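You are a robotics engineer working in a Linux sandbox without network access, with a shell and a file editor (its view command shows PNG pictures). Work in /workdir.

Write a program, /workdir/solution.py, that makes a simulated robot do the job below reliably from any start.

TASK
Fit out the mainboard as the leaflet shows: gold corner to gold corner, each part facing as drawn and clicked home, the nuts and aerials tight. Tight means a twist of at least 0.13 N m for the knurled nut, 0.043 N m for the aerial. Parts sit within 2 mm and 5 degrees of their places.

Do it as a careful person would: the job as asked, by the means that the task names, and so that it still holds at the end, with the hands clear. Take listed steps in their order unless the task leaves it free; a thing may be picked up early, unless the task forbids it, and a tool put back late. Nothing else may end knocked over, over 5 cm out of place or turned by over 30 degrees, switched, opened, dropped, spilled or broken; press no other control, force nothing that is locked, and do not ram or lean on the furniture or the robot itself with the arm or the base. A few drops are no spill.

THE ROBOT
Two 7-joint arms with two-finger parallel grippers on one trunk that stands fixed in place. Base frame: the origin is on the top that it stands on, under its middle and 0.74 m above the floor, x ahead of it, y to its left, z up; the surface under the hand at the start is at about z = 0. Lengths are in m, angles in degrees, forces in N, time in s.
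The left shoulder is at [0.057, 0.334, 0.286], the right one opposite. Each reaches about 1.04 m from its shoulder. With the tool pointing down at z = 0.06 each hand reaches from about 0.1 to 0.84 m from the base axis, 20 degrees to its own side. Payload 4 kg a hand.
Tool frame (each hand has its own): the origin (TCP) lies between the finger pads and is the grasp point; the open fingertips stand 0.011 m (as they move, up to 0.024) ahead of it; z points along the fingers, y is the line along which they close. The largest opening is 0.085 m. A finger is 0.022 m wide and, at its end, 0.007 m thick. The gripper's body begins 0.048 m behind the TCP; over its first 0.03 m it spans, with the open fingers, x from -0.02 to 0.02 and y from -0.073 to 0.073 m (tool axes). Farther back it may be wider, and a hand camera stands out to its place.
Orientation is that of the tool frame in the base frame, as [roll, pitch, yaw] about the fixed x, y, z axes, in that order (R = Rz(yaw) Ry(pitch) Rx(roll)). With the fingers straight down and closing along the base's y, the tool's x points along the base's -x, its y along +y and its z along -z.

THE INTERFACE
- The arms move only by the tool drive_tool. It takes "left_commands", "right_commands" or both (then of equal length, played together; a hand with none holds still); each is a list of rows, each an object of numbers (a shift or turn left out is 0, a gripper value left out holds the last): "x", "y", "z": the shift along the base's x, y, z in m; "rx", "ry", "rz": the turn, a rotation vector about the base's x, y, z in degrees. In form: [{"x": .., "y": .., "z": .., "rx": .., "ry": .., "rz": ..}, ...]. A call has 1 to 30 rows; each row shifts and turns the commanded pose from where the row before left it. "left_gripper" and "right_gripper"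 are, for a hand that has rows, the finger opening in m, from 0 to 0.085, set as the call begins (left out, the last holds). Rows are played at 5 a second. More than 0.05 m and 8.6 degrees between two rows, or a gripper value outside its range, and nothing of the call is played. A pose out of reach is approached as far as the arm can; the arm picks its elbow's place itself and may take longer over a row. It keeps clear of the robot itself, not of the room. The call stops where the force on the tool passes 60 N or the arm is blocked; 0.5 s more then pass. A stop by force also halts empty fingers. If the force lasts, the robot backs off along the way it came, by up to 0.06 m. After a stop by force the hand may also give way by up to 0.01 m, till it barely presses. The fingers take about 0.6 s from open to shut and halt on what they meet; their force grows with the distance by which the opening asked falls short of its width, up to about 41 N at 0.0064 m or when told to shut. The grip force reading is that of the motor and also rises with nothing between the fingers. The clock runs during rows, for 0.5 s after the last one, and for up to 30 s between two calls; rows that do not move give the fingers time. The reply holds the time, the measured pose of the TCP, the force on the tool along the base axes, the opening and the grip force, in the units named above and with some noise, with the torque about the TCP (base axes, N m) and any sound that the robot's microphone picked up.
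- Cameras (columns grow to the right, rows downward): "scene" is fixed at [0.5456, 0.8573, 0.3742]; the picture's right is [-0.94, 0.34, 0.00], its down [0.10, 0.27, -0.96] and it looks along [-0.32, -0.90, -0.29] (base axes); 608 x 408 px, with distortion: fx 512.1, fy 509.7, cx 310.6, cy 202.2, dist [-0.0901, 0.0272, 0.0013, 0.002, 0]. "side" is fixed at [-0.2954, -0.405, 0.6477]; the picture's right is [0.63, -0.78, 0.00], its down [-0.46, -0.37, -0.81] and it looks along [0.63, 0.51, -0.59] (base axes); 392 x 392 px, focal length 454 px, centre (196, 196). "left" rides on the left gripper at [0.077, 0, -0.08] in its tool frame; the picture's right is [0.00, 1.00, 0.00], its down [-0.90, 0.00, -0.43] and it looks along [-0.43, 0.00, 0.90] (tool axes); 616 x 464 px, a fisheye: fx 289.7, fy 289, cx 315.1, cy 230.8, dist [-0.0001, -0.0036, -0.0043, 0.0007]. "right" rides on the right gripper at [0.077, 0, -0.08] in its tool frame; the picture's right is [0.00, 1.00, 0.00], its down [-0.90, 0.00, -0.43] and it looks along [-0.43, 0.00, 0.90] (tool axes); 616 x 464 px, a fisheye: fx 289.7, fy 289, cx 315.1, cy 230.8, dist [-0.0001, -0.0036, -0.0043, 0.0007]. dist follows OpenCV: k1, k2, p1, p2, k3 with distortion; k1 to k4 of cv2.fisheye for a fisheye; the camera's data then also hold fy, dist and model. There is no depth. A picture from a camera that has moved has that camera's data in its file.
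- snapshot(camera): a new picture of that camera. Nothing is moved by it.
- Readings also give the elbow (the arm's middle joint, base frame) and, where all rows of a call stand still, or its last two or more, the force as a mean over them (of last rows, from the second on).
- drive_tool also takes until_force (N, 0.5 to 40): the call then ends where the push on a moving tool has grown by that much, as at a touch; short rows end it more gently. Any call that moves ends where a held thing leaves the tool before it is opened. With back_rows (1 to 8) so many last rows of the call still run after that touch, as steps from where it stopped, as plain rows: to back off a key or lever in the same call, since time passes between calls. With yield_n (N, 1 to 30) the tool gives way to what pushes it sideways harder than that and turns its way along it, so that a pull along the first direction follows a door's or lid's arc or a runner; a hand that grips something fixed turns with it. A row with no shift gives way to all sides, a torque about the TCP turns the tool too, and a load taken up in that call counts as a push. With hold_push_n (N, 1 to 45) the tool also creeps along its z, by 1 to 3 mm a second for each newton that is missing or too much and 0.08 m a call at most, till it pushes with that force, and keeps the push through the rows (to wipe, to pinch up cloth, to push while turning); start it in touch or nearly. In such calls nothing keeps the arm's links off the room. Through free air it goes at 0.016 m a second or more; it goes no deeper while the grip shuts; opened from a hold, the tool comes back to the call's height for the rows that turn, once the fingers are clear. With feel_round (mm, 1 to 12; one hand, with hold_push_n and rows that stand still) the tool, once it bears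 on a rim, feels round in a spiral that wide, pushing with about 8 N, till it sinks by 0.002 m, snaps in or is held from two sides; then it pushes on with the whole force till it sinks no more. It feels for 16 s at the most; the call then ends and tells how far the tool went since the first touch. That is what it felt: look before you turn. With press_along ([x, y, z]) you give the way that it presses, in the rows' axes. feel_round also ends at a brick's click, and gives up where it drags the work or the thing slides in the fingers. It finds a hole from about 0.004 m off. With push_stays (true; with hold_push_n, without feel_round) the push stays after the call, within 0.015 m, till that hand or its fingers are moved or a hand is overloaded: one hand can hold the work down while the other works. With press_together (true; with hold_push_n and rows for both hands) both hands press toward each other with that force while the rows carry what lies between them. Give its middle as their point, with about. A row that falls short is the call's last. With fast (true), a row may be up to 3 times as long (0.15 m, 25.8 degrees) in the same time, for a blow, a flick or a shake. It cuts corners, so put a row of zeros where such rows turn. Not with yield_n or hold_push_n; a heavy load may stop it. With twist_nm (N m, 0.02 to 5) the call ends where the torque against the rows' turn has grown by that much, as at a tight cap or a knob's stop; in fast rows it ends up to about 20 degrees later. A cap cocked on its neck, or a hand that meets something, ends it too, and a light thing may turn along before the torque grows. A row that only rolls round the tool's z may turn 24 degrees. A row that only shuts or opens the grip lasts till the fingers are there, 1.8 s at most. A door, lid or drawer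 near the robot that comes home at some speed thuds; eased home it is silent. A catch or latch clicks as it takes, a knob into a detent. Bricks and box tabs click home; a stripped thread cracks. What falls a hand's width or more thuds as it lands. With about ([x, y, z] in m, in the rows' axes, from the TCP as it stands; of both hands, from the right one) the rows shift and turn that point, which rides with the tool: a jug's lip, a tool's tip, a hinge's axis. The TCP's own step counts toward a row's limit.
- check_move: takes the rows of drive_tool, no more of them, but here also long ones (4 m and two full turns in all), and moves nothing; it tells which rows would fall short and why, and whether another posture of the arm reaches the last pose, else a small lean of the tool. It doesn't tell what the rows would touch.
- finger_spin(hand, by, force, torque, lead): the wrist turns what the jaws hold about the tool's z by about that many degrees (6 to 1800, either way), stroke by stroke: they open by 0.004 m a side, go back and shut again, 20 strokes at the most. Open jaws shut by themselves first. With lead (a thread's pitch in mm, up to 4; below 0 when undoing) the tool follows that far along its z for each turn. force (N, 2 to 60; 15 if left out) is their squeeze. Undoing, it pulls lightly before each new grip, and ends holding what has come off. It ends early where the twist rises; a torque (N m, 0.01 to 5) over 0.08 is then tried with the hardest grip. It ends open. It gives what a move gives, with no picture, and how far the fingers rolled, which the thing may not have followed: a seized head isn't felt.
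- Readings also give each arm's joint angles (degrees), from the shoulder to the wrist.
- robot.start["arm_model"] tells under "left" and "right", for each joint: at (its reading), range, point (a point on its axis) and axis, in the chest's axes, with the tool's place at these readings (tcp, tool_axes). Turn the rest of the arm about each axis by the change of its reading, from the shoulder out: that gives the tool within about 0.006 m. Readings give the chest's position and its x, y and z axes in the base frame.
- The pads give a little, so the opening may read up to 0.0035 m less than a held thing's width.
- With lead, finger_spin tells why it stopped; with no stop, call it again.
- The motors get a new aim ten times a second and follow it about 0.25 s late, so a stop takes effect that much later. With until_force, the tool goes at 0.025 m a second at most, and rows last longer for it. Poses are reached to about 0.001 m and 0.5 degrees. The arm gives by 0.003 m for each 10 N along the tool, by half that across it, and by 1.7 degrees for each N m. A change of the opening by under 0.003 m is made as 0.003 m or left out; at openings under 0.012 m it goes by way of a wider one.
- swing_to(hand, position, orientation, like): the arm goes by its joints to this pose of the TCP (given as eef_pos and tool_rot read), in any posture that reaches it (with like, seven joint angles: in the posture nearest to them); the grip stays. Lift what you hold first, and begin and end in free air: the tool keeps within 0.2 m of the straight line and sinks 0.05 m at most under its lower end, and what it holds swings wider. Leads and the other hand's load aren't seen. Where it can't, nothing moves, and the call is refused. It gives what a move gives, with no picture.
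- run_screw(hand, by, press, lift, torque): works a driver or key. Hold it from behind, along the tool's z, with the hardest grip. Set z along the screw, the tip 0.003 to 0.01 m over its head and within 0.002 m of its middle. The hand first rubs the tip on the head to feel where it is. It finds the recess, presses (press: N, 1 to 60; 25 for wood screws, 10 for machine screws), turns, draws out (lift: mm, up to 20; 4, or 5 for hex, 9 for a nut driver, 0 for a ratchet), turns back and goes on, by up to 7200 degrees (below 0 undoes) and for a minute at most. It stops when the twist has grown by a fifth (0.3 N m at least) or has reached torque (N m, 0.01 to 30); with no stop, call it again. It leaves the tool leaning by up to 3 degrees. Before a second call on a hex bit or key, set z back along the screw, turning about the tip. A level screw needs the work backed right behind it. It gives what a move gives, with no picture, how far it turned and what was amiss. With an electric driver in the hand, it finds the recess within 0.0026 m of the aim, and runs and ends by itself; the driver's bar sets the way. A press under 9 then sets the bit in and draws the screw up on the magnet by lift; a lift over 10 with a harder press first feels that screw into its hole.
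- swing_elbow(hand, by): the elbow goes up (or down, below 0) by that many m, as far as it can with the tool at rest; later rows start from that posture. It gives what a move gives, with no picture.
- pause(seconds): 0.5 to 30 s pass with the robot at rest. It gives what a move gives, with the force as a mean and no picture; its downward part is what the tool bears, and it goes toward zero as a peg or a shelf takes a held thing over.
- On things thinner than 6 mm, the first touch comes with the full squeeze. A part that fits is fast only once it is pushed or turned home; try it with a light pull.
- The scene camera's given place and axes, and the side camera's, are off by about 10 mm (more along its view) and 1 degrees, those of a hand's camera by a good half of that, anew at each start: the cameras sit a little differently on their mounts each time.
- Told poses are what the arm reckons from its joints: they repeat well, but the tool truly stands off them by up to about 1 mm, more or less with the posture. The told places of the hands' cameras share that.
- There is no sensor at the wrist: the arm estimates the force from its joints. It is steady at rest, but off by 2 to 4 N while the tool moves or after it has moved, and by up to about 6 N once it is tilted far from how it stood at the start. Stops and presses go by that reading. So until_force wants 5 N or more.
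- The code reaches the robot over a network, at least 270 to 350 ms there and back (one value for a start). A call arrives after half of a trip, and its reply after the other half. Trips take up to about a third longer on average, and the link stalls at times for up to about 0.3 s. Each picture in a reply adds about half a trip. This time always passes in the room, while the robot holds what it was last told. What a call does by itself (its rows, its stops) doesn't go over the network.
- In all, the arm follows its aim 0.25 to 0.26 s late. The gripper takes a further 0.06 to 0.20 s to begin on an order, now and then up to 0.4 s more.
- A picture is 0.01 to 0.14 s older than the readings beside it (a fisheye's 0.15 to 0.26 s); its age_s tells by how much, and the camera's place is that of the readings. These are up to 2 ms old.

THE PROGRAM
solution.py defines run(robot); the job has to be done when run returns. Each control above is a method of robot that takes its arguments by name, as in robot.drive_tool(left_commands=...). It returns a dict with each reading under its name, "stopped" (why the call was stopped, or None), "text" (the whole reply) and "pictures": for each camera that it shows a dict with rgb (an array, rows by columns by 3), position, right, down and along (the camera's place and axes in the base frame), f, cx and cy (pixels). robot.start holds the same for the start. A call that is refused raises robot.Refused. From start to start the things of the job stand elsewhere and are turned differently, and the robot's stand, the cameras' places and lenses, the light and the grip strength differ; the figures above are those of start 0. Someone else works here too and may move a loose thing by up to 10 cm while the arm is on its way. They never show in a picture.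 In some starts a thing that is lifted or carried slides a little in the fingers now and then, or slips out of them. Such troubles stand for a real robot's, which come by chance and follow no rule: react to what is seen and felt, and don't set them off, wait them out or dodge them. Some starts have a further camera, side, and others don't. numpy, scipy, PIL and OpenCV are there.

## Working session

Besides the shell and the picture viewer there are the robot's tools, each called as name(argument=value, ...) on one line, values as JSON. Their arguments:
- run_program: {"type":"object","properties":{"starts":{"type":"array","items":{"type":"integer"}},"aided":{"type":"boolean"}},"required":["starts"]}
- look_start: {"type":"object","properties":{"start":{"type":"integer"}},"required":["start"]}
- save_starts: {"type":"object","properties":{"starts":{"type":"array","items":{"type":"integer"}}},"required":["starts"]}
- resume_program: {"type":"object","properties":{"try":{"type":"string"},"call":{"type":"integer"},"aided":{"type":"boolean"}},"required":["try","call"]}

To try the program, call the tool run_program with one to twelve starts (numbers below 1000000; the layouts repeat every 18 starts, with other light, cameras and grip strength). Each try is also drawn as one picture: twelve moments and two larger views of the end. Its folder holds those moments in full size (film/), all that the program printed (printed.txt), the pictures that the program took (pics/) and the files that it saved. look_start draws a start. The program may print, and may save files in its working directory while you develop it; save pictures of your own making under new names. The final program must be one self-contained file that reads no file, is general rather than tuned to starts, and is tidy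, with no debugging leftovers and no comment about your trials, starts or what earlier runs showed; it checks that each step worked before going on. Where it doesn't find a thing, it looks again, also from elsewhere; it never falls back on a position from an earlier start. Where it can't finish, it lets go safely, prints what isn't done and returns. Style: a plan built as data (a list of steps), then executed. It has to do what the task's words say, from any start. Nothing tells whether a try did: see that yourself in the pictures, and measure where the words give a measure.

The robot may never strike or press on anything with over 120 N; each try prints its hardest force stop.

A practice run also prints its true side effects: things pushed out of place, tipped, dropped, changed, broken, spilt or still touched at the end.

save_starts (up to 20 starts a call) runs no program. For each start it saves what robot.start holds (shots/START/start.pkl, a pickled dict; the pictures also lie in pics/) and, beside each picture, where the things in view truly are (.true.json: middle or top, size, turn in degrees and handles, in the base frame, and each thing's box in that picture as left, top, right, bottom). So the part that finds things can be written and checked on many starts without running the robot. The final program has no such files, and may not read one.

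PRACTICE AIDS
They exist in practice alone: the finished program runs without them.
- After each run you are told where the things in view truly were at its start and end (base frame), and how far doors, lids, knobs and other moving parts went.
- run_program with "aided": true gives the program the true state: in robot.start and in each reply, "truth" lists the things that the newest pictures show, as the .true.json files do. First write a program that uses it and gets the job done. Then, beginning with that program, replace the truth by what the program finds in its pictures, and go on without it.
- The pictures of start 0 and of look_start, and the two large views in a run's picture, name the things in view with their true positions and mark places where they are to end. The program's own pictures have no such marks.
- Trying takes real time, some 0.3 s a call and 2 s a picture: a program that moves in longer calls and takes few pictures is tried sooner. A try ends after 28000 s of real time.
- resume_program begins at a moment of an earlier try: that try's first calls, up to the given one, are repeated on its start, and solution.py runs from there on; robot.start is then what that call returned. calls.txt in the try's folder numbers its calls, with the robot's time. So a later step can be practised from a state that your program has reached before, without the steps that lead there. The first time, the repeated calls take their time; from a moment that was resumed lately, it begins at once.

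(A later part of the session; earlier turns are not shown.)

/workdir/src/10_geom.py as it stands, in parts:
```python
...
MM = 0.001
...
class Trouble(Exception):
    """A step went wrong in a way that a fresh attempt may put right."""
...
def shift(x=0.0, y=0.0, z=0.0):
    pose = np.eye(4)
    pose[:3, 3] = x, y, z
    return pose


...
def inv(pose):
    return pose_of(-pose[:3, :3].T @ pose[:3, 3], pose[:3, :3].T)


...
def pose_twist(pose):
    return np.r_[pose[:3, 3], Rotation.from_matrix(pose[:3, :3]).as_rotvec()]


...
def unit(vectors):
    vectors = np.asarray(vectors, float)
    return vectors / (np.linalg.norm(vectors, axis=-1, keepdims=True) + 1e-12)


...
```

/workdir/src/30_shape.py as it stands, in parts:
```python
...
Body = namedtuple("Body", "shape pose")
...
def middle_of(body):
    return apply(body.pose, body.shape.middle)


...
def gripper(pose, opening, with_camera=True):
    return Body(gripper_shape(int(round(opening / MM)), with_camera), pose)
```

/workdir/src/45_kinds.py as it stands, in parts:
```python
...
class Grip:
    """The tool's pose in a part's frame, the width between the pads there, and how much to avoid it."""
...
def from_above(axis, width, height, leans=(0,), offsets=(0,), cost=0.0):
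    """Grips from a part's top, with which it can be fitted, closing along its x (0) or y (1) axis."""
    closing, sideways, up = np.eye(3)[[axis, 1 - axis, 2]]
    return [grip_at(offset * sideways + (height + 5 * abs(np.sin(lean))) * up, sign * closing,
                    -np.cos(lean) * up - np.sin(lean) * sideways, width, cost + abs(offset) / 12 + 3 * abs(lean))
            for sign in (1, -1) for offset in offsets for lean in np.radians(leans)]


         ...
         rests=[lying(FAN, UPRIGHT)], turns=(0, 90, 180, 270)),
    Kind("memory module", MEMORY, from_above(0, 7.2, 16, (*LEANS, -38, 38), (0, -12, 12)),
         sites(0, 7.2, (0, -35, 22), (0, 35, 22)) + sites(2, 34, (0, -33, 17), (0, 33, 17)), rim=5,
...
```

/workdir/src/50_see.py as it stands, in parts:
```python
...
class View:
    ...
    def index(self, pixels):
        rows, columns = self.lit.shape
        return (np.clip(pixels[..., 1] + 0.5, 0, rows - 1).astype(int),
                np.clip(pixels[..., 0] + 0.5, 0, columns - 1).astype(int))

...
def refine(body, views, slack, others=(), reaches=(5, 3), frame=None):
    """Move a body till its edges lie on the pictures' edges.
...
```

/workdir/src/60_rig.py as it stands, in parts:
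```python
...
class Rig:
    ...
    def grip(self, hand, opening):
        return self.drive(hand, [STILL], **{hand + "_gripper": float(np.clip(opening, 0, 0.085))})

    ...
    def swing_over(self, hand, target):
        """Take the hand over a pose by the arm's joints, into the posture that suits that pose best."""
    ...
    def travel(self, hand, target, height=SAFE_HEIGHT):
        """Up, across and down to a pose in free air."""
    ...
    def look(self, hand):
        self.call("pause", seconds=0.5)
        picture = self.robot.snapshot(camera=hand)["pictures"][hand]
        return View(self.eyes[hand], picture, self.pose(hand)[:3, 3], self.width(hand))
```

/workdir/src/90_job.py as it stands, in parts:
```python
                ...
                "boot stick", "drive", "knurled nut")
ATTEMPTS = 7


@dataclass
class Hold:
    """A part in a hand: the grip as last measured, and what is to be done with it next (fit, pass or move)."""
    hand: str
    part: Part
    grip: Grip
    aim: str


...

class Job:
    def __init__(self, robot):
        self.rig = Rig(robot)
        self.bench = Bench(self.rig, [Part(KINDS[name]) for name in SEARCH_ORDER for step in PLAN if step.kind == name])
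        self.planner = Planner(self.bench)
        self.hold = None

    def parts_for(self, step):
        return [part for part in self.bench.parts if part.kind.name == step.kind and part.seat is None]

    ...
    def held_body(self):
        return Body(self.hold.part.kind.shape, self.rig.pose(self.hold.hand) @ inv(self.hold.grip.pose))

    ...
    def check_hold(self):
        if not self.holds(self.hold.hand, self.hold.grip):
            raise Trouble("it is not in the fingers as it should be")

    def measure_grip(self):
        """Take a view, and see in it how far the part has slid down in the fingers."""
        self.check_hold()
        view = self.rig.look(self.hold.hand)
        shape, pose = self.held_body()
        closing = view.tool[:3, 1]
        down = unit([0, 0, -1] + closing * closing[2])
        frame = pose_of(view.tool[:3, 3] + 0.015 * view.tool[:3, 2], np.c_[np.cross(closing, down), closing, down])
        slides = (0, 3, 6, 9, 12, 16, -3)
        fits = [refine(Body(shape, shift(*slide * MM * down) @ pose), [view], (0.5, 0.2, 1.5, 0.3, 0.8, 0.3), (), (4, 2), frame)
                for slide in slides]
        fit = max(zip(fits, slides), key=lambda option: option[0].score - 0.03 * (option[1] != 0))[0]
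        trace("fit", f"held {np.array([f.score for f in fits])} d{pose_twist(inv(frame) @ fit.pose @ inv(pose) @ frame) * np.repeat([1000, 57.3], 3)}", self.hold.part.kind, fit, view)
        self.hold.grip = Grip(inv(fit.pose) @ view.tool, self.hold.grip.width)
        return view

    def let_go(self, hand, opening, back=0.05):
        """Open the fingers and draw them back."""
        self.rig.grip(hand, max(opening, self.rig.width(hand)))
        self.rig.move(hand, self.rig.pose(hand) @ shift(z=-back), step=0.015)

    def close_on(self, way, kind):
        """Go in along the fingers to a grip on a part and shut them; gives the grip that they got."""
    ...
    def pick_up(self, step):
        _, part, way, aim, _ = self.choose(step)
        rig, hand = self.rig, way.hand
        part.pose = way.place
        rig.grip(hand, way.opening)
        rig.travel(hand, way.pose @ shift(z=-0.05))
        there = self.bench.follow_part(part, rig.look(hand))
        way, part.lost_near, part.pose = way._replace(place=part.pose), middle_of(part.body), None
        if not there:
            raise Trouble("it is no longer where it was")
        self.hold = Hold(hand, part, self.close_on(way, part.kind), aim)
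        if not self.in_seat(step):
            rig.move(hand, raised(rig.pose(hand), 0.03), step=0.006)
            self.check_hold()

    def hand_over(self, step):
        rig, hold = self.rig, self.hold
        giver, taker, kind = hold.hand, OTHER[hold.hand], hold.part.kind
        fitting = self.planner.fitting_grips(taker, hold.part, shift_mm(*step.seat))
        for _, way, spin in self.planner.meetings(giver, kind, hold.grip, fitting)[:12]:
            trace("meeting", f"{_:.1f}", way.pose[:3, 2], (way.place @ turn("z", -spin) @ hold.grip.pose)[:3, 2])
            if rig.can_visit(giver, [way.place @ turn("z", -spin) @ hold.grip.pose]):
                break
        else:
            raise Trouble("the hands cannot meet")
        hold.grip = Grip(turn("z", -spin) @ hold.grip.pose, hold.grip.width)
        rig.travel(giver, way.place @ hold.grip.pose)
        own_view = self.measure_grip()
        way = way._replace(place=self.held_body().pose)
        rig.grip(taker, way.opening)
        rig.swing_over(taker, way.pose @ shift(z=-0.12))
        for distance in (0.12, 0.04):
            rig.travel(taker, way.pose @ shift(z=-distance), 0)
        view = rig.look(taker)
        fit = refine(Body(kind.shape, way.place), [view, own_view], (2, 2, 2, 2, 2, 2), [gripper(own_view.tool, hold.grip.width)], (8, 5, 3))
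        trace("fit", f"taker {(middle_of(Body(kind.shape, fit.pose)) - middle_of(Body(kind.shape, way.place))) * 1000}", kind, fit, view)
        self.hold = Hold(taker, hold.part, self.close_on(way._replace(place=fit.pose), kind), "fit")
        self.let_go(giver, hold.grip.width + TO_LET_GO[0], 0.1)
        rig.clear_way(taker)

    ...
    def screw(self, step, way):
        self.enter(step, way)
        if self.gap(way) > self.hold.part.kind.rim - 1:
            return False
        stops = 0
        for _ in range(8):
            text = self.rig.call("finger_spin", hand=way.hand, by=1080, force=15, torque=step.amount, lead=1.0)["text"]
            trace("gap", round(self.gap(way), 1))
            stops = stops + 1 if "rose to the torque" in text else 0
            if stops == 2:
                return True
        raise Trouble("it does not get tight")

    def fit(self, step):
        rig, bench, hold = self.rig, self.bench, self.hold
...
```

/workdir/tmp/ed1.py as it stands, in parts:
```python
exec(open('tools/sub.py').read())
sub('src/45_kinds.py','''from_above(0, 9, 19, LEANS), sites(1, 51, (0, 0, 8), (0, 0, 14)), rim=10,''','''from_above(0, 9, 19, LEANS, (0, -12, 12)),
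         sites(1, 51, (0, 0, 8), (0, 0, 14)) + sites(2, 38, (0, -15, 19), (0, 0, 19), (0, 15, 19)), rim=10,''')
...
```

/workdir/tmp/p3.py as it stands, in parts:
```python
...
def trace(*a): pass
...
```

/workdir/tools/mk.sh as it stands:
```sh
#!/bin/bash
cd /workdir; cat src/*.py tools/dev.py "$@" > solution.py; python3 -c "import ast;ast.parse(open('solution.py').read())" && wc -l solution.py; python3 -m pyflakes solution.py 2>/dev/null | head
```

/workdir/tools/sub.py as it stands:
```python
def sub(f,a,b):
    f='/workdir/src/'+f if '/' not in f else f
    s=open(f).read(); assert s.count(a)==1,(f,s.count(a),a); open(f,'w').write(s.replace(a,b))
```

```bash
cd /workdir && for s in 8 18 21 22; do echo "=== $s"; grep -v '^    \|^  look' runs/023_start$s/log.txt | sed -n '/STEP.*knurled/,/STEP.*fan/p' | cut -c1-210 | head -42; done
```

```text
=== 8
STEP Step(kind='knurled nut', seat=(-62, -42, 33), action='screw', amount=0.18)
PICK knurled nut 5.8 1.3 right 29 [ 0.31 -0.17  0.03] [-0.13 -0.22 -0.97] pass
FIT hover knurled nut v52 s0.55 o0.38 c0.81 at [ 297. -180.   10.] err [ 0.1  0.1 -0.3] yaw 25 tilt 90/90
MEETING -0.5 [-0.   -0.79 -0.61] [-0.    0.79 -0.61]
FIT held [0.44 0.36 0.38 0.44 0.34 0.25 0.35] d[-0.02  0.05 -0.28 -0.01  0.08 -0.  ] knurled nut v53 s0.44 o0.26 c0.75 at [380.  11. 258.] err [ 0.6 -0.3 -0.2] yaw -92 tilt 52/52
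FIT taker [0.73 0.42 0.14] knurled nut v54 s0.59 o0.43 c0.81 at [380.  11. 258.] err [ 1.3  0.1 -0. ] yaw -92 tilt 52/52
FIT held [0.4  0.4  0.22 0.26 0.26 0.21 0.39] d[-0.16  0.05 -0.09 -0.03 -0.14  0.  ] knurled nut v55 s0.40 o0.26 c0.60 at [278.  62.  95.] err [-0.5  0.4  0.2] yaw -92 tilt 0/1
BOARD v55 s0.63 [ 0.32  0.26 -0.32  0.06 -0.03 -0.26]
FIT held [0.47 0.46 0.23 0.26 0.28 0.25 0.4 ] d[-0.1   0.04  0.16 -0.01 -0.07  0.  ] knurled nut v56 s0.47 o0.35 c0.62 at [278.  61.  68.] err [-0.9 -0.3 -0.4] yaw -91 tilt 0/0
BOARD v56 s0.62 [-0.25 -0.17  0.12  0.1   0.    0.05]
GAP 4.7
GAP 4.2
GAP 1.9
GAP 1.3
GAP 1.2
BOARD v57 s0.65 [-0.06 -0.4  -0.49 -0.07  0.07  0.05]
FIT home [-0.19  0.16  0.38 -0.07 -0.36  0.01] knurled nut v57 s0.49 o0.40 c0.60 at [278.  62.  47.] err [-0.4 -0.2  0. ] yaw -62 tilt 1/0
STEP Step(kind='knurled nut', seat=(-62, 74, 33), action='screw', amount=0.18)
PICK knurled nut 7.8 2.6 left 29 [ 0.11 -0.18  0.03] [ 0. -0. -1.] pass
FIT hover knurled nut v58 s0.57 o0.39 c0.82 at [ 116. -172.   10.] err [-0.7  0.  -0.3] yaw 7 tilt 90/90
MEETING 0.4 [ 0.    0.71 -0.71] [ 0.   -0.71 -0.71]
FIT held [0.39 0.32 0.35 0.35 0.27 0.19 0.26] d[-0.09  0.04 -0.43  0.01 -0.02 -0.01] knurled nut v59 s0.39 o0.22 c0.69 at [380.  -8. 260.] err [ 0.2 -0.2 -0.4] yaw 179 tilt 45/45
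FIT taker [-0.35 -0.12  0.52] knurled nut v60 s0.49 o0.35 c0.71 at [380.  -8. 260.] err [-0.2 -0.3  0.1] yaw 178 tilt 46/45
FIT held [0.39 0.37 0.19 0.24 0.24 0.14 0.39] d[-0.08  0.06 -0.22 -0.01 -0.05 -0.  ] knurled nut v61 s0.39 o0.26 c0.57 at [394.  55.  97.] err [ 0.  -0.1 -0. ] yaw 179 tilt 0/1
BOARD v61 s0.59 [ 0.66 -0.14  0.38 -0.02 -0.03  0.22]
FIT held [0.4  0.4  0.17 0.22 0.22 0.17 0.35] d[-0.15  0.08  0.34 -0.03 -0.13 -0.  ] knurled nut v62 s0.40 o0.29 c0.56 at [393.  56.  68.] err [0.1 0.5 0.3] yaw 178 tilt 0/1
BOARD v62 s0.59 [-0.43  0.02  0.23  0.   -0.1   0.02]
GAP 4.3
GAP 2.8
GAP 1.3
GAP 1.6
GAP 1.6
BOARD v63 s0.52 [-0.05  0.54  0.4  -0.02  0.07  0.01]
FIT home [ 0.21 -0.23 -0.87 -0.25  0.52 -0.01] knurled nut v63 s0.48 o0.35 c0.66 at [394.  55.  47.] err [ 0.2 -0.6  0.3] yaw -159 tilt 0/0
STEP Step(kind='fan', seat=(-62, 16, 60), action='click', amount=22)
=== 18
STEP Step(kind='knurled nut', seat=(-62, -42, 33), action='screw', amount=0.18)
PICK knurled nut 8.0 1.6 right 29 [ 0.23 -0.15  0.03] [-0.2  -0.17 -0.97] pass
FIT hover knurled nut v52 s0.57 o0.40 c0.82 at [ 221. -162.    9.] err [ 0.2  0.2 -0.8] yaw 7 tilt 90/90
MEETING 1.4 [-0.   -0.79 -0.61] [-0.    0.79 -0.61]
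FIT held [0.4  0.35 0.38 0.46 0.4  0.37 0.24] d[-0.03  0.07  8.77 -0.02 -0.02 -0.02] knurled nut v53 s0.46 o0.28 c0.77 at [378.  10. 249.] err [  0.1   0.1 -10.2] yaw -90 tilt 53/52
FIT taker [ 1.34 -1.47  1.02] knurled nut v54 s0.14 o0.04 c0.51 at [379.   9. 250.] err [ 1.4 -1.3 -9.2] yaw -90 tilt 52/52
FIT held [0.14 0.12 0.12 0.1  0.11 0.1  0.11] d[ 0.07  0.03  0.18 -0.   -0.   -0.  ] knurled nut v55 s0.14 o0.06 c0.32 at [156. 108.  96.] err [ 1.8 -1.4 -6.1] yaw -101 tilt 0/0
BOARD v55 s0.62 [ 0.56 -0.66 -0.15  0.03  0.05 -0.06]
FIT held [0.14 0.14 0.14 0.13 0.14 0.15 0.15] d[ 0.12  0.02  0.69 -0.   -0.03  0.  ] knurled nut v56 s0.14 o0.05 c0.39 at [155. 107.  67.] err [ 1.5 -1.1 -7.2] yaw -101 tilt 0/0
BOARD v56 s0.59 [-0.14 -0.37  0.06  0.06  0.01 -0.03]
GAP 2.8
GAP -0.3
GAP -0.3
GAP -0.3
GAP -0.3
GAP -0.3
GAP -0.3
GAP -0.3
GAP -0.3
TROUBLE it does not get tight
BOARD v57 s0.63 [-0.58  0.74 -0.22 -0.02 -0.09 -0.02]
FIND knurled nut v[62, 63] guess 0.27 close 0.26 o0.07 c0.75 at [ 98. -15.  13.] err [58.3 68.9  3.3] yaw 48 tilt 4/90
FIND knurled nut v[64, 65] guess 0.29 close 0.30 o0.06 c0.73 at [99. -9. 30.] err [58.6 74.5 19.6] yaw 48 tilt 156/90
FIND knurled nut v[66, 67] guess 0.27 close 0.29 o0.09 c0.63 at [102.  -8.  33.] err [62.1 76.4 22.8] yaw -76 tilt 24/90
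FIND knurled nut v[68, 69] guess 0.27 close 0.30 o0.11 c0.73 at [99. -1. 16.] err [-71.9 -69.2 -11.7] yaw -80 tilt 125/90
FIND knurled nut v[78, 79] guess 0.41 close 0.31 o0.11 c0.89 at [529. 296.  10.] err [357.5 227.6 -18. ] yaw -22 tilt 90/90
FIND knurled nut v[80, 81] guess 0.37 close 0.38 o0.17 c0.83 at [520. -96.  10.] err [ 348.8 -164.3  -18.4] yaw 115 tilt 90/90
FIND knurled nut v[82, 83] guess 0.35 close 0.30 o0.12 c0.56 at [444. 272.  10.] err [273.  204.3 -18.1] yaw 138 tilt 90/90
FIND knurled nut v[84, 85] guess 0.32 close 0.34 o0.21 c0.68 at [436. 275.  10.] err [265.4 206.8 -17.9] yaw -110 tilt 90/90
PICK knurled nut 10.4 3.6 left 29 [ 0.04 -0.08  0.03] [-0.18  0.19 -0.97] pass
FIT hover knurled nut v86 s0.45 o0.23 c0.85 at [ 39. -84.  10.] err [-0.6  0.4 -0.1] yaw 91 tilt 90/90
MEETING 1.7 [ 0.    0.61 -0.79] [ 0.   -0.61 -0.79]
FIT held [0.58 0.55 0.5  0.43 0.41 0.41 0.57] d[-0.05  0.32  0.22  0.15  0.41  0.18] knurled nut v87 s0.58 o0.40 c0.83 at [380.  -9. 261.] err [-0.9  0.4 -0.5] yaw -3 tilt 37/38
FIT taker [ 0.16 -0.35  0.03] knurled nut v88 s0.47 o0.32 c0.71 at [380.  -9. 261.] err [-0.7  0.1 -0.4] yaw -3 tilt 38/38
FIT held [0.44 0.44 0.24 0.25 0.25 0.19 0.44] d[-0.1   0.15 -0.04 -0.05 -0.   -0.  ] knurled nut v89 s0.44 o0.31 c0.62 at [156. 108.  95.] err [ 0.2  0.2 -0.7] yaw -2 tilt 0/0
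BOARD v89 s0.66 [0.49 0.34 0.03 0.04 0.06 0.08]
FIT held [0.49 0.48 0.21 0.23 0.24 0.18 0.49] d[-0.    0.13 -0.24 -0.04 -0.22 -0.  ] knurled nut v90 s0.49 o0.41 c0.59 at [155. 107.  68.] err [ 0.3  0.7 -0.6] yaw -2 tilt 1/0
BOARD v90 s0.64 [-0.22  0.12  0.05  0.05  0.03 -0.04]
GAP 4.5
GAP 2.6
GAP 1.7
GAP 1.3
=== 21
STEP Step(kind='knurled nut', seat=(-62, -42, 33), action='screw', amount=0.18)
PICK knurled nut 5.3 0.4 right 29 [ 0.44 -0.21  0.03] [ 0.  0. -1.] pass
FIT hover knurled nut v52 s0.49 o0.28 c0.84 at [ 442. -216.   10.] err [0.4 0.5 0.2] yaw -11 tilt 90/90
MEETING -0.1 [ 0.   -0.71 -0.71] [ 0.    0.71 -0.71]
FIT held [0.4  0.35 0.3  0.45 0.33 0.28 0.24] d[-0.05  0.03  8.44 -0.    0.01 -0.01] knurled nut v53 s0.45 o0.26 c0.75 at [380.  11. 253.] err [-0.4  0.3 -8.5] yaw -2 tilt 45/45
FIT taker [-1.61  0.6  -1.5 ] knurled nut v54 s0.28 o0.14 c0.55 at [378.  12. 251.] err [ -2.    0.9 -10. ] yaw -2 tilt 45/45
TROUBLE the fingers did not get it
FIT held [0.25 0.3  0.3  0.23 0.23 0.16 0.21] d[ 0.02  0.05  3.33 -0.02  0.02 -0.  ] knurled nut v55 s0.30 o0.18 c0.50 at [ 440. -256.   57.] err [-0.1 -6.  -9. ] yaw -34 tilt 90/90
BOARD v56 s0.61 [-0.23 -0.08 -0.25 -0.08  0.02  0.18]
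PICK knurled nut 6.1 1.2 left 29 [ 0.16 -0.02  0.03] [-0. -0. -1.] pass
FIT hover knurled nut v58 s0.54 o0.36 c0.81 at [159.  -9.  10.] err [ 0.4 -1.6  0.2] yaw 33 tilt 90/90
MEETING -0.1 [ 0.    0.71 -0.71] [ 0.   -0.71 -0.71]
FIT held [0.38 0.33 0.42 0.41 0.28 0.27 0.24] d[-0.04  0.01  7.65 -0.01  0.13  0.  ] knurled nut v59 s0.42 o0.24 c0.74 at [378. -11. 251.] err [ 0.4  1.1 -8.5] yaw -180 tilt 45/45
FIT taker [-0.7   0.85  1.98] knurled nut v60 s0.31 o0.13 c0.76 at [378. -10. 253.] err [-0.3  2.  -6.5] yaw 179 tilt 45/45
FIT held [0.15 0.16 0.15 0.14 0.13 0.16 0.14] d[ 0.16 -0.    1.01 -0.01 -0.02 -0.  ] knurled nut v61 s0.15 o0.06 c0.35 at [263.   2.  95.] err [ 2.9  1.6 -4.7] yaw 180 tilt 0/0
BOARD v61 s0.63 [ 0.23  0.13  0.38  0.01  0.03 -0.04]
FIT held [0.16 0.16 0.12 0.09 0.13 0.13 0.11] d[ 0.06 -0.02  0.61  0.   -0.    0.  ] knurled nut v62 s0.16 o0.08 c0.32 at [261.   3.  68.] err [ 2.2  1.6 -5.6] yaw -180 tilt 0/0
BOARD v62 s0.62 [-0.09 -0.26 -0.05  0.03 -0.01  0.01]
GAP 3.6
GAP 0.5
GAP 0.5
GAP 0.5
GAP 0.5
GAP 0.5
GAP 0.5
GAP 0.5
GAP 0.5
TROUBLE it does not get tight
BOARD v63 s0.62 [-0.14  0.11 -0.4  -0.08  0.01  0.01]
FIND knurled nut v[76, 77] guess 0.42 close 0.40 o0.24 c0.63 at [233. 359.  10.] err [-29.5 317.7 -16.8] yaw 96 tilt 90/78
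FIND knurled nut v[78, 79] guess 0.37 close 0.42 o0.27 c0.67 at [233. 314.  10.] err [-29.3 272.7 -16.8] yaw -137 tilt 90/78
FIND knurled nut v[80, 81] guess 0.34 close 0.34 o0.17 c0.63 at [410. 128.  10.] err [147.6  87.1 -17. ] yaw -171 tilt 90/78
FIND knurled nut v[82, 83] guess 0.36 close 0.42 o0.16 c0.77 at [303. 331.  10.] err [ 40.8 290.1 -17. ] yaw 35 tilt 90/78
PICK knurled nut 6.0 1.3 left 29 [0.32 0.34 0.03] [-0.22 -0.13 -0.97] pass
FIT hover knurled nut v84 s0.28 o0.14 c0.58 at [306. 332.  10.] err [ 43.7 291.  -17.2] yaw 34 tilt 90/78
TROUBLE it is no longer where it was
BOARD v85 s0.62 [ 0.16  0.09  0.02 -0.04 -0.02 -0.15]
FIND knurled nut v[90, 91] guess 0.48 close 0.49 o0.23 c0.73 at [234. 351.   6.] err [-28.  309.6 -21.1] yaw -55 tilt 89/78
TROUBLE no hand can take it
BOARD v92 s0.62 [-0.01  0.13  0.09 -0.01 -0.01 -0.02]
TROUBLE no hand can take it
BOARD v94 s0.60 [-0.18  0.05 -0.16 -0.02  0.02  0.03]
=== 22
STEP Step(kind='knurled nut', seat=(-62, -42, 33), action='screw', amount=0.18)
PICK knurled nut 5.4 0.4 right 29 [ 0.48 -0.29  0.03] [-0.  0. -1.] pass
FIT hover knurled nut v54 s0.06 o0.02 c0.17 at [ 493. -281.   10.] err [51.7 12.9  0.3] yaw -70 tilt 90/90
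TROUBLE it is no longer where it was
BOARD v55 s0.64 [-0.17 -0.34  0.02 -0.11  0.13 -0.11]
FIND knurled nut v[60, 61] guess 0.49 close 0.54 o0.32 c0.79 at [ 440. -294.   10.] err [-0.8 -0.1  0.4] yaw 134 tilt 91/90
PICK knurled nut 5.4 0.3 right 29 [ 0.43 -0.3   0.03] [ 0. -0. -1.] pass
FIT hover knurled nut v62 s0.44 o0.27 c0.72 at [ 441. -294.   10.] err [-0.5  0.   0.4] yaw 86 tilt 90/90
MEETING 0.1 [ 0.   -0.71 -0.71] [ 0.    0.71 -0.71]
FIT held [0.55 0.54 0.41 0.37 0.39 0.23 0.55] d[-0.14  0.02 -0.47 -0.    0.71  0.  ] knurled nut v63 s0.55 o0.37 c0.80 at [380.   8. 262.] err [ 0.3 -0.7  0.9] yaw -163 tilt 44/44
FIT taker [-0.27  0.7  -0.88] knurled nut v64 s0.50 o0.31 c0.79 at [380.   9. 261.] err [ 0.   0.  -0.1] yaw -163 tilt 44/44
FIT held [0.44 0.43 0.18 0.23 0.23 0.2  0.43] d[ 0.02  0.07 -0.02 -0.03 -0.2   0.  ] knurled nut v65 s0.44 o0.29 c0.67 at [236.  61.  96.] err [-0.7 -0.4  0.1] yaw -168 tilt 1/1
BOARD v65 s0.65 [ 0.05 -0.46 -0.52  0.09  0.09 -0.16]
FIT held [0.5  0.5  0.16 0.17 0.2  0.16 0.5 ] d[ 0.03  0.04  0.07 -0.   -0.17  0.  ] knurled nut v66 s0.50 o0.38 c0.67 at [235.  58.  68.] err [-0.2 -0.7 -0.2] yaw -169 tilt 0/1
BOARD v66 s0.65 [ 0.24  0.58 -0.05  0.06  0.06  0.02]
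GAP 4.7
GAP 4.4
GAP 3.8
GAP 4.8
GAP 4.8
BOARD v67 s0.66 [ 0.19 -0.85 -0.38 -0.03  0.15  0.18]
FIT home [ 0.23 -0.37  1.01  0.12  0.89 -0.  ] knurled nut v67 s0.51 o0.41 c0.64 at [234.  58.  48.] err [-0.5 -0.6  1. ] yaw -146 tilt 1/0
STEP Step(kind='knurled nut', seat=(-62, 74, 33), action='screw', amount=0.18)
PICK knurled nut 8.3 3.1 left 29 [ 0.15 -0.21  0.03] [-0. -0. -1.] pass
FIT hover knurled nut v68 s0.42 o0.24 c0.74 at [ 143. -201.    9.] err [-0.8 -0.1 -1. ] yaw -4 tilt 90/90
MEETING 0.1 [ 0.    0.71 -0.71] [ 0.   -0.71 -0.71]
FIT held [0.51 0.37 0.3  0.42 0.32 0.27 0.33] d[-0.01 -0.03  0.1  -0.01 -0.09  0.01] knurled nut v69 s0.51 o0.29 c0.89 at [379. -10. 259.] err [-0.3 -1.6 -0.1] yaw -179 tilt 45/45
FIT taker [-0.31  0.3   0.81] knurled nut v70 s0.51 o0.33 c0.80 at [378.  -9. 260.] err [-0.7 -1.3  0.7] yaw -179 tilt 45/45
FIT held [0.44 0.44 0.26 0.27 0.24 0.21 0.42] d[-0.12  0.09 -0.04 -0.01 -0.15 -0.  ] knurled nut v71 s0.44 o0.25 c0.76 at [351.  55.  96.] err [0.7 0.4 0.8] yaw -180 tilt 0/0
BOARD v71 s0.55 [-0.75  0.33  1.31  0.03 -0.04  0.15]
FIT held [0.49 0.49 0.23 0.27 0.24 0.17 0.37] d[-0.19  0.06  0.53  0.   -0.34 -0.  ] knurled nut v72 s0.49 o0.33 c0.72 at [350.  55.  70.] err [0.1 0.3 0.6] yaw -180 tilt 0/0
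BOARD v72 s0.52 [ 0.12  0.1   0.06 -0.   -0.01 -0.03]
GAP 4.2
GAP 2.5
GAP 1.5
GAP 0.7
GAP 0.7
BOARD v73 s0.58 [ 0.14  0.08 -0.16 -0.07 -0.08 -0.02]
FIT home [ 0.37  0.08  0.11  0.45  0.6  -0.  ] knurled nut v73 s0.52 o0.33 c0.80 at [351.  56.  48.] err [ 0.8 -0.4  1.4] yaw -153 tilt 1/0
STEP Step(kind='fan', seat=(-62, 16, 60), action='click', amount=22)
```

```bash
cd /workdir && grep 'finge' runs/023_start18/log.txt | cut -c1-700 | sed -n '1,3p;9,14p'; ls -l --time-style=full-iso runs/023_start8/v000.pkl runs/023_start8/log.txt runs/023_start18/v000.pkl runs/023_start18/log.txt; tail -5 runs/023_start8/calls.txt | cut -c1-200
```

```text
    837 finge l n0 {'by': 1080, 'force': 15, 'torque': 0.18, 'lead': 1.0} p[154.1 106.4  75.1] q[ 45  22 -28 141  29  21  33] Fz2.5 w0.0 fingers rolled: 280.0|strokes: 2|stopped: the grip shut on nothing
    839 finge l n0 {'by': 1080, 'force': 15, 'torque': 0.18, 'lead': 1.0} p[154.1 106.4  75.1] q[ 45  22 -28 141  29  21  33] Fz2.5 w0.0 fingers rolled: 0.0|strokes: 0|stopped: the jaws are shut, and hold nothing
    841 finge l n0 {'by': 1080, 'force': 15, 'torque': 0.18, 'lead': 1.0} p[154.1 106.4  75.1] q[ 45  22 -28 141  29  21  33] Fz2.5 w0.0 fingers rolled: 0.0|strokes: 0|stopped: the jaws are shut, and hold nothing
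    1442 finge r n0 {'by': 1080, 'force': 15, 'torque': 0.18, 'lead': 1.0} p[154.7 107.3  77.1] q[  94   37   25  105  -22   43 -118] Fz1.6 w29.7 fingers rolled: 990.0|strokes: 6
    1512 finge r n0 {'by': 1080, 'force': 15, 'torque': 0.18, 'lead': 1.0} p[154.9 106.6  76.2] q[ 100   39   35  106  -32   45 -160] Fz2.8 w29.7 fingers rolled: 950.0|strokes: 6
    1550 finge r n0 {'by': 1080, 'force': 15, 'torque': 0.18, 'lead': 1.0} p[154.7 106.6  75.8] q[ 73  36  -6 104   4  40 -45] Fz1.5 w29.7 fingers rolled: 258.0|strokes: 4|stopped: the twist at the wrist rose to the torque asked for
    1561 finge r n0 {'by': 1080, 'force': 15, 'torque': 0.18, 'lead': 1.0} p[154.5 106.5  75.7] q[ 73  36  -6 104   4  40 -46] Fz2.0 w29.7 fingers rolled: 1.0|strokes: 2|stopped: the twist at the wrist rose to the torque asked for
-rw-r--r-- 1 agent agent  49724 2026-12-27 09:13:46.954552512 +0000 runs/023_start18/log.txt
-rw-r--r-- 1 agent agent 862195 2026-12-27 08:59:58.384534792 +0000 runs/023_start18/v000.pkl
-rw-r--r-- 1 agent agent  61070 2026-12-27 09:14:53.282555310 +0000 runs/023_start8/log.txt
-rw-r--r-- 1 agent agent 862201 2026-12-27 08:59:59.053471330 +0000 runs/023_start8/v000.pkl
876 2202.4 s drive_tool
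877 2203.7 s drive_tool
878 2205.5 s drive_tool
879 2207.8 s drive_tool
880 2215.6 s swing_to
```

```bash
cd /workdir && cat > tmp/e1.py <<'EOF'
exec(open('/workdir/tools/sub.py').read())
sub('45_kinds.py','(height + 5 * abs(np.sin(lean)))','(height + 11 * abs(np.sin(lean)))')
sub('45_kinds.py','from_above(0, 7.2, 16,','from_above(0, 7.2, 17,')
sub('90_job.py','''    """A part in a hand: the grip as last measured, and what is to be done with it next (fit, pass or move)."""
    hand: str
    part: Part
    grip: Grip
    aim: str
''','''    """A part in a hand: the grip as last measured, the tool's pose then, and the aim (to fit, pass or move it)."""
    hand: str
    part: Part
    grip: Grip
    tool: np.ndarray
    aim: str
''')
s=open('/workdir/src/90_job.py').read()
a=s.index('    def measure_grip(self):'); b=s.index('    def let_go(self')
s=s[:a]+'''    def measure_grip(self, *other_views):
        """Take a view, and see in it and in any from the other hand how far the part has slid in the fingers."""
        self.check_hold()
        hold, view = self.hold, self.rig.look(self.hold.hand)
        shape, pose = self.held_body()
        frame, options = view.tool @ shift(z=0.015), []
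        for slide in slides(hold.tool, view.tool):
            slack = np.hypot([0.5, 0.2, 0.5, 0.3, 0.8, 0.3], np.r_[1.4 * np.abs(view.tool[2, :3]), 0, 0, 0])
            fit = refine(Body(shape, shift(*view.tool[:3, :3] @ slide) @ pose), [view], slack, (), (4, 2), frame)
            scores = [refine(Body(shape, fit.pose), [other], (1.5, 1.5, 1.5, 1, 1, 1), [view.fingers]).score for other in other_views]
            options.append((np.mean([fit.score, *scores]) - 0.03 * slide.any(), fit))
        score, fit = max(options, key=lambda option: option[0])
        trace("fit", f"held {score:.2f} {np.array([o[0] for o in options])[:7]} d{pose_twist(inv(frame) @ fit.pose @ inv(pose) @ frame) * np.repeat([1000, 57.3], 3)}", self.hold.part.kind, fit, view)
        if score < IN_THE_FINGERS:
            raise Trouble("it is not to be seen in the fingers as it should be")
        hold.grip, hold.tool = Grip(inv(fit.pose) @ view.tool, hold.grip.width), view.tool
        return view

'''+s[b:]
open('/workdir/src/90_job.py','w').write(s)
sub('90_job.py','''class Job:
''','''def slides(before, now):
    """How a part may have slid in the fingers (tool axes): downward, at any time between two poses of the tool."""
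    first, last = (unit(-tool[2, :3] * [1, 0, 1]) for tool in (before, now))
    downs = [last] if first @ last > 0.96 else [last, unit(first + last), first]
    return [np.zeros(3)] + [length * MM * down for down in downs for length in (3, 6, 9, 12, 16, -3)]


class Job:
''')
sub('90_job.py','ATTEMPTS = 7\n','ATTEMPTS = 7\nIN_THE_FINGERS = 0.24\n')
sub('90_job.py','Hold(hand, part, self.close_on(way, part.kind), aim)','Hold(hand, part, self.close_on(way, part.kind), way.pose, aim)')
sub('90_job.py','''        own_view = self.measure_grip()
        way = way._replace(place=self.held_body().pose)
        rig.grip(taker, way.opening)
        rig.swing_over(taker, way.pose @ shift(z=-0.12))
        for distance in (0.12, 0.04):
            rig.travel(taker, way.pose @ shift(z=-distance), 0)
        view = rig.look(taker)
        fit = refine(Body(kind.shape, way.place), [view, own_view], (2, 2, 2, 2, 2, 2), [gripper(own_view.tool, hold.grip.width)], (8, 5, 3))
        trace("fit", f"taker {(middle_of(Body(kind.shape, fit.pose)) - middle_of(Body(kind.shape, way.place))) * 1000}", kind, fit, view)
        self.hold = Hold(taker, hold.part, self.close_on(way._replace(place=fit.pose), kind), "fit")
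''','''        self.check_hold()
        rig.grip(taker, way.opening)
        rig.swing_over(taker, way.pose @ shift(z=-0.12))
        for distance in (0.12, 0.05):
            rig.travel(taker, way.pose @ shift(z=-distance), 0)
        view = rig.look(taker)
        own_view = self.measure_grip(view)
        fit = refine(self.held_body(), [view, own_view], (1.5, 1.5, 1.5, 1, 1, 1), [own_view.fingers])
        trace("fit", f"taker {(middle_of(Body(kind.shape, fit.pose)) - middle_of(self.held_body())) * 1000}", kind, fit, view)
        self.hold = Hold(taker, hold.part, self.close_on(way._replace(place=fit.pose), kind), way.pose, "fit")
''')
sub('90_job.py','''            stops = stops + 1 if "rose to the torque" in text else 0
            if stops == 2:
                return True
''','''            stops = stops + 1 if "rose to the torque" in text else 0
            if stops == 2:
                return True
            if "nothing" in text:
                break
''')
EOF
python3 tmp/e1.py && bash tools/mk.sh && python3 tmp/p3.py 18 19 20 21 22 23 26 2>&1 | cut -c1-260 | tail -30
```

```text
1814 solution.py
0 pr l1.0+2.3 he r0.0+1.1 kn R1.4+1.4/15 kn L3.4+1.5/15 fa r0.0+1.2 me l1.2+1.1/14 me l4.8+3.9/27 po L0.2+-0.3w51 gr l0.4+1.9 dr l1.1+1.2/14 bo l0.5+1.0 ae MOVEl0.0+0.5 [ 0.38 -0.06] ae r0.0+1.4 ae l0.0+0.9 21s
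1 pr r0.6+2.0 he l2.8+0.9 kn R0.5+1.1 kn R0.5+0.3 fa r0.2+0.7 me l0.5+0.8 me l4.3+5.1/27 po L0.8+-0.4/15w51 gr r1.0+0.9/14 dr l1.5+0.0 bo l0.1+0.7 ae l0.0+1.2 ae l0.0+0.7 18s
2 pr l1.2+1.1 he r0.0+1.0 kn R2.0+0.7/15 kn L4.2+0.4/30 fa l2.2+0.2 me l1.9+0.1 me l4.6+4.2/27 po L0.0+-0.5w51 gr l0.5+0.7 dr l1.1+1.2/14 bo l0.5+0.6 ae l0.0+0.3 ae l0.0+0.0 18s
3 pr r0.7+1.2 he l1.9+0.0 kn R0.5+-0.1 kn L1.3+-0.2 fa r1.3+1.1/14 me l0.5+0.7 me l4.2+4.8/27 po L1.1+-0.5/15w51 gr r0.3+0.1 dr r1.9+0.0 bo l0.1+1.6 ae l0.0+0.0 ae l0.0+0.0 21s
4 pr r0.9+1.7 he r1.1+1.2/14 kn R0.4+0.1 kn L2.7+0.2 fa r0.0+0.7 me l1.2+0.3 me l4.4+4.2/27 po L0.0+-0.5w51 gr l0.5+0.2 dr r2.5+0.0 bo l0.3+1.1 ae l0.0+0.2 ae l0.0+0.0 20s
5 pr r0.7+1.8 he l2.3+0.2 kn R0.6+0.7 kn R0.8+-0.0 fa r0.0+0.8 me r2.0+0.4 me l4.3+4.5/27 po L0.0+0.4w51 gr l0.0+0.9 dr r2.5+1.2 bo l1.6+1.3 ae l0.0+0.9 ae l0.2+0.0 19s
8 pr r0.9+1.7 he r0.0+0.5 kn R1.3+-0.5/15 kn L2.4+0.2 fa l1.1+0.2 me l1.2+0.1 me l4.3+4.3/27 po L0.0+-0.5w51 gr l0.5+0.0 dr r2.5+0.0 bo l0.4+1.0 ae l0.0+0.0 ae l0.0+0.0 19s
```

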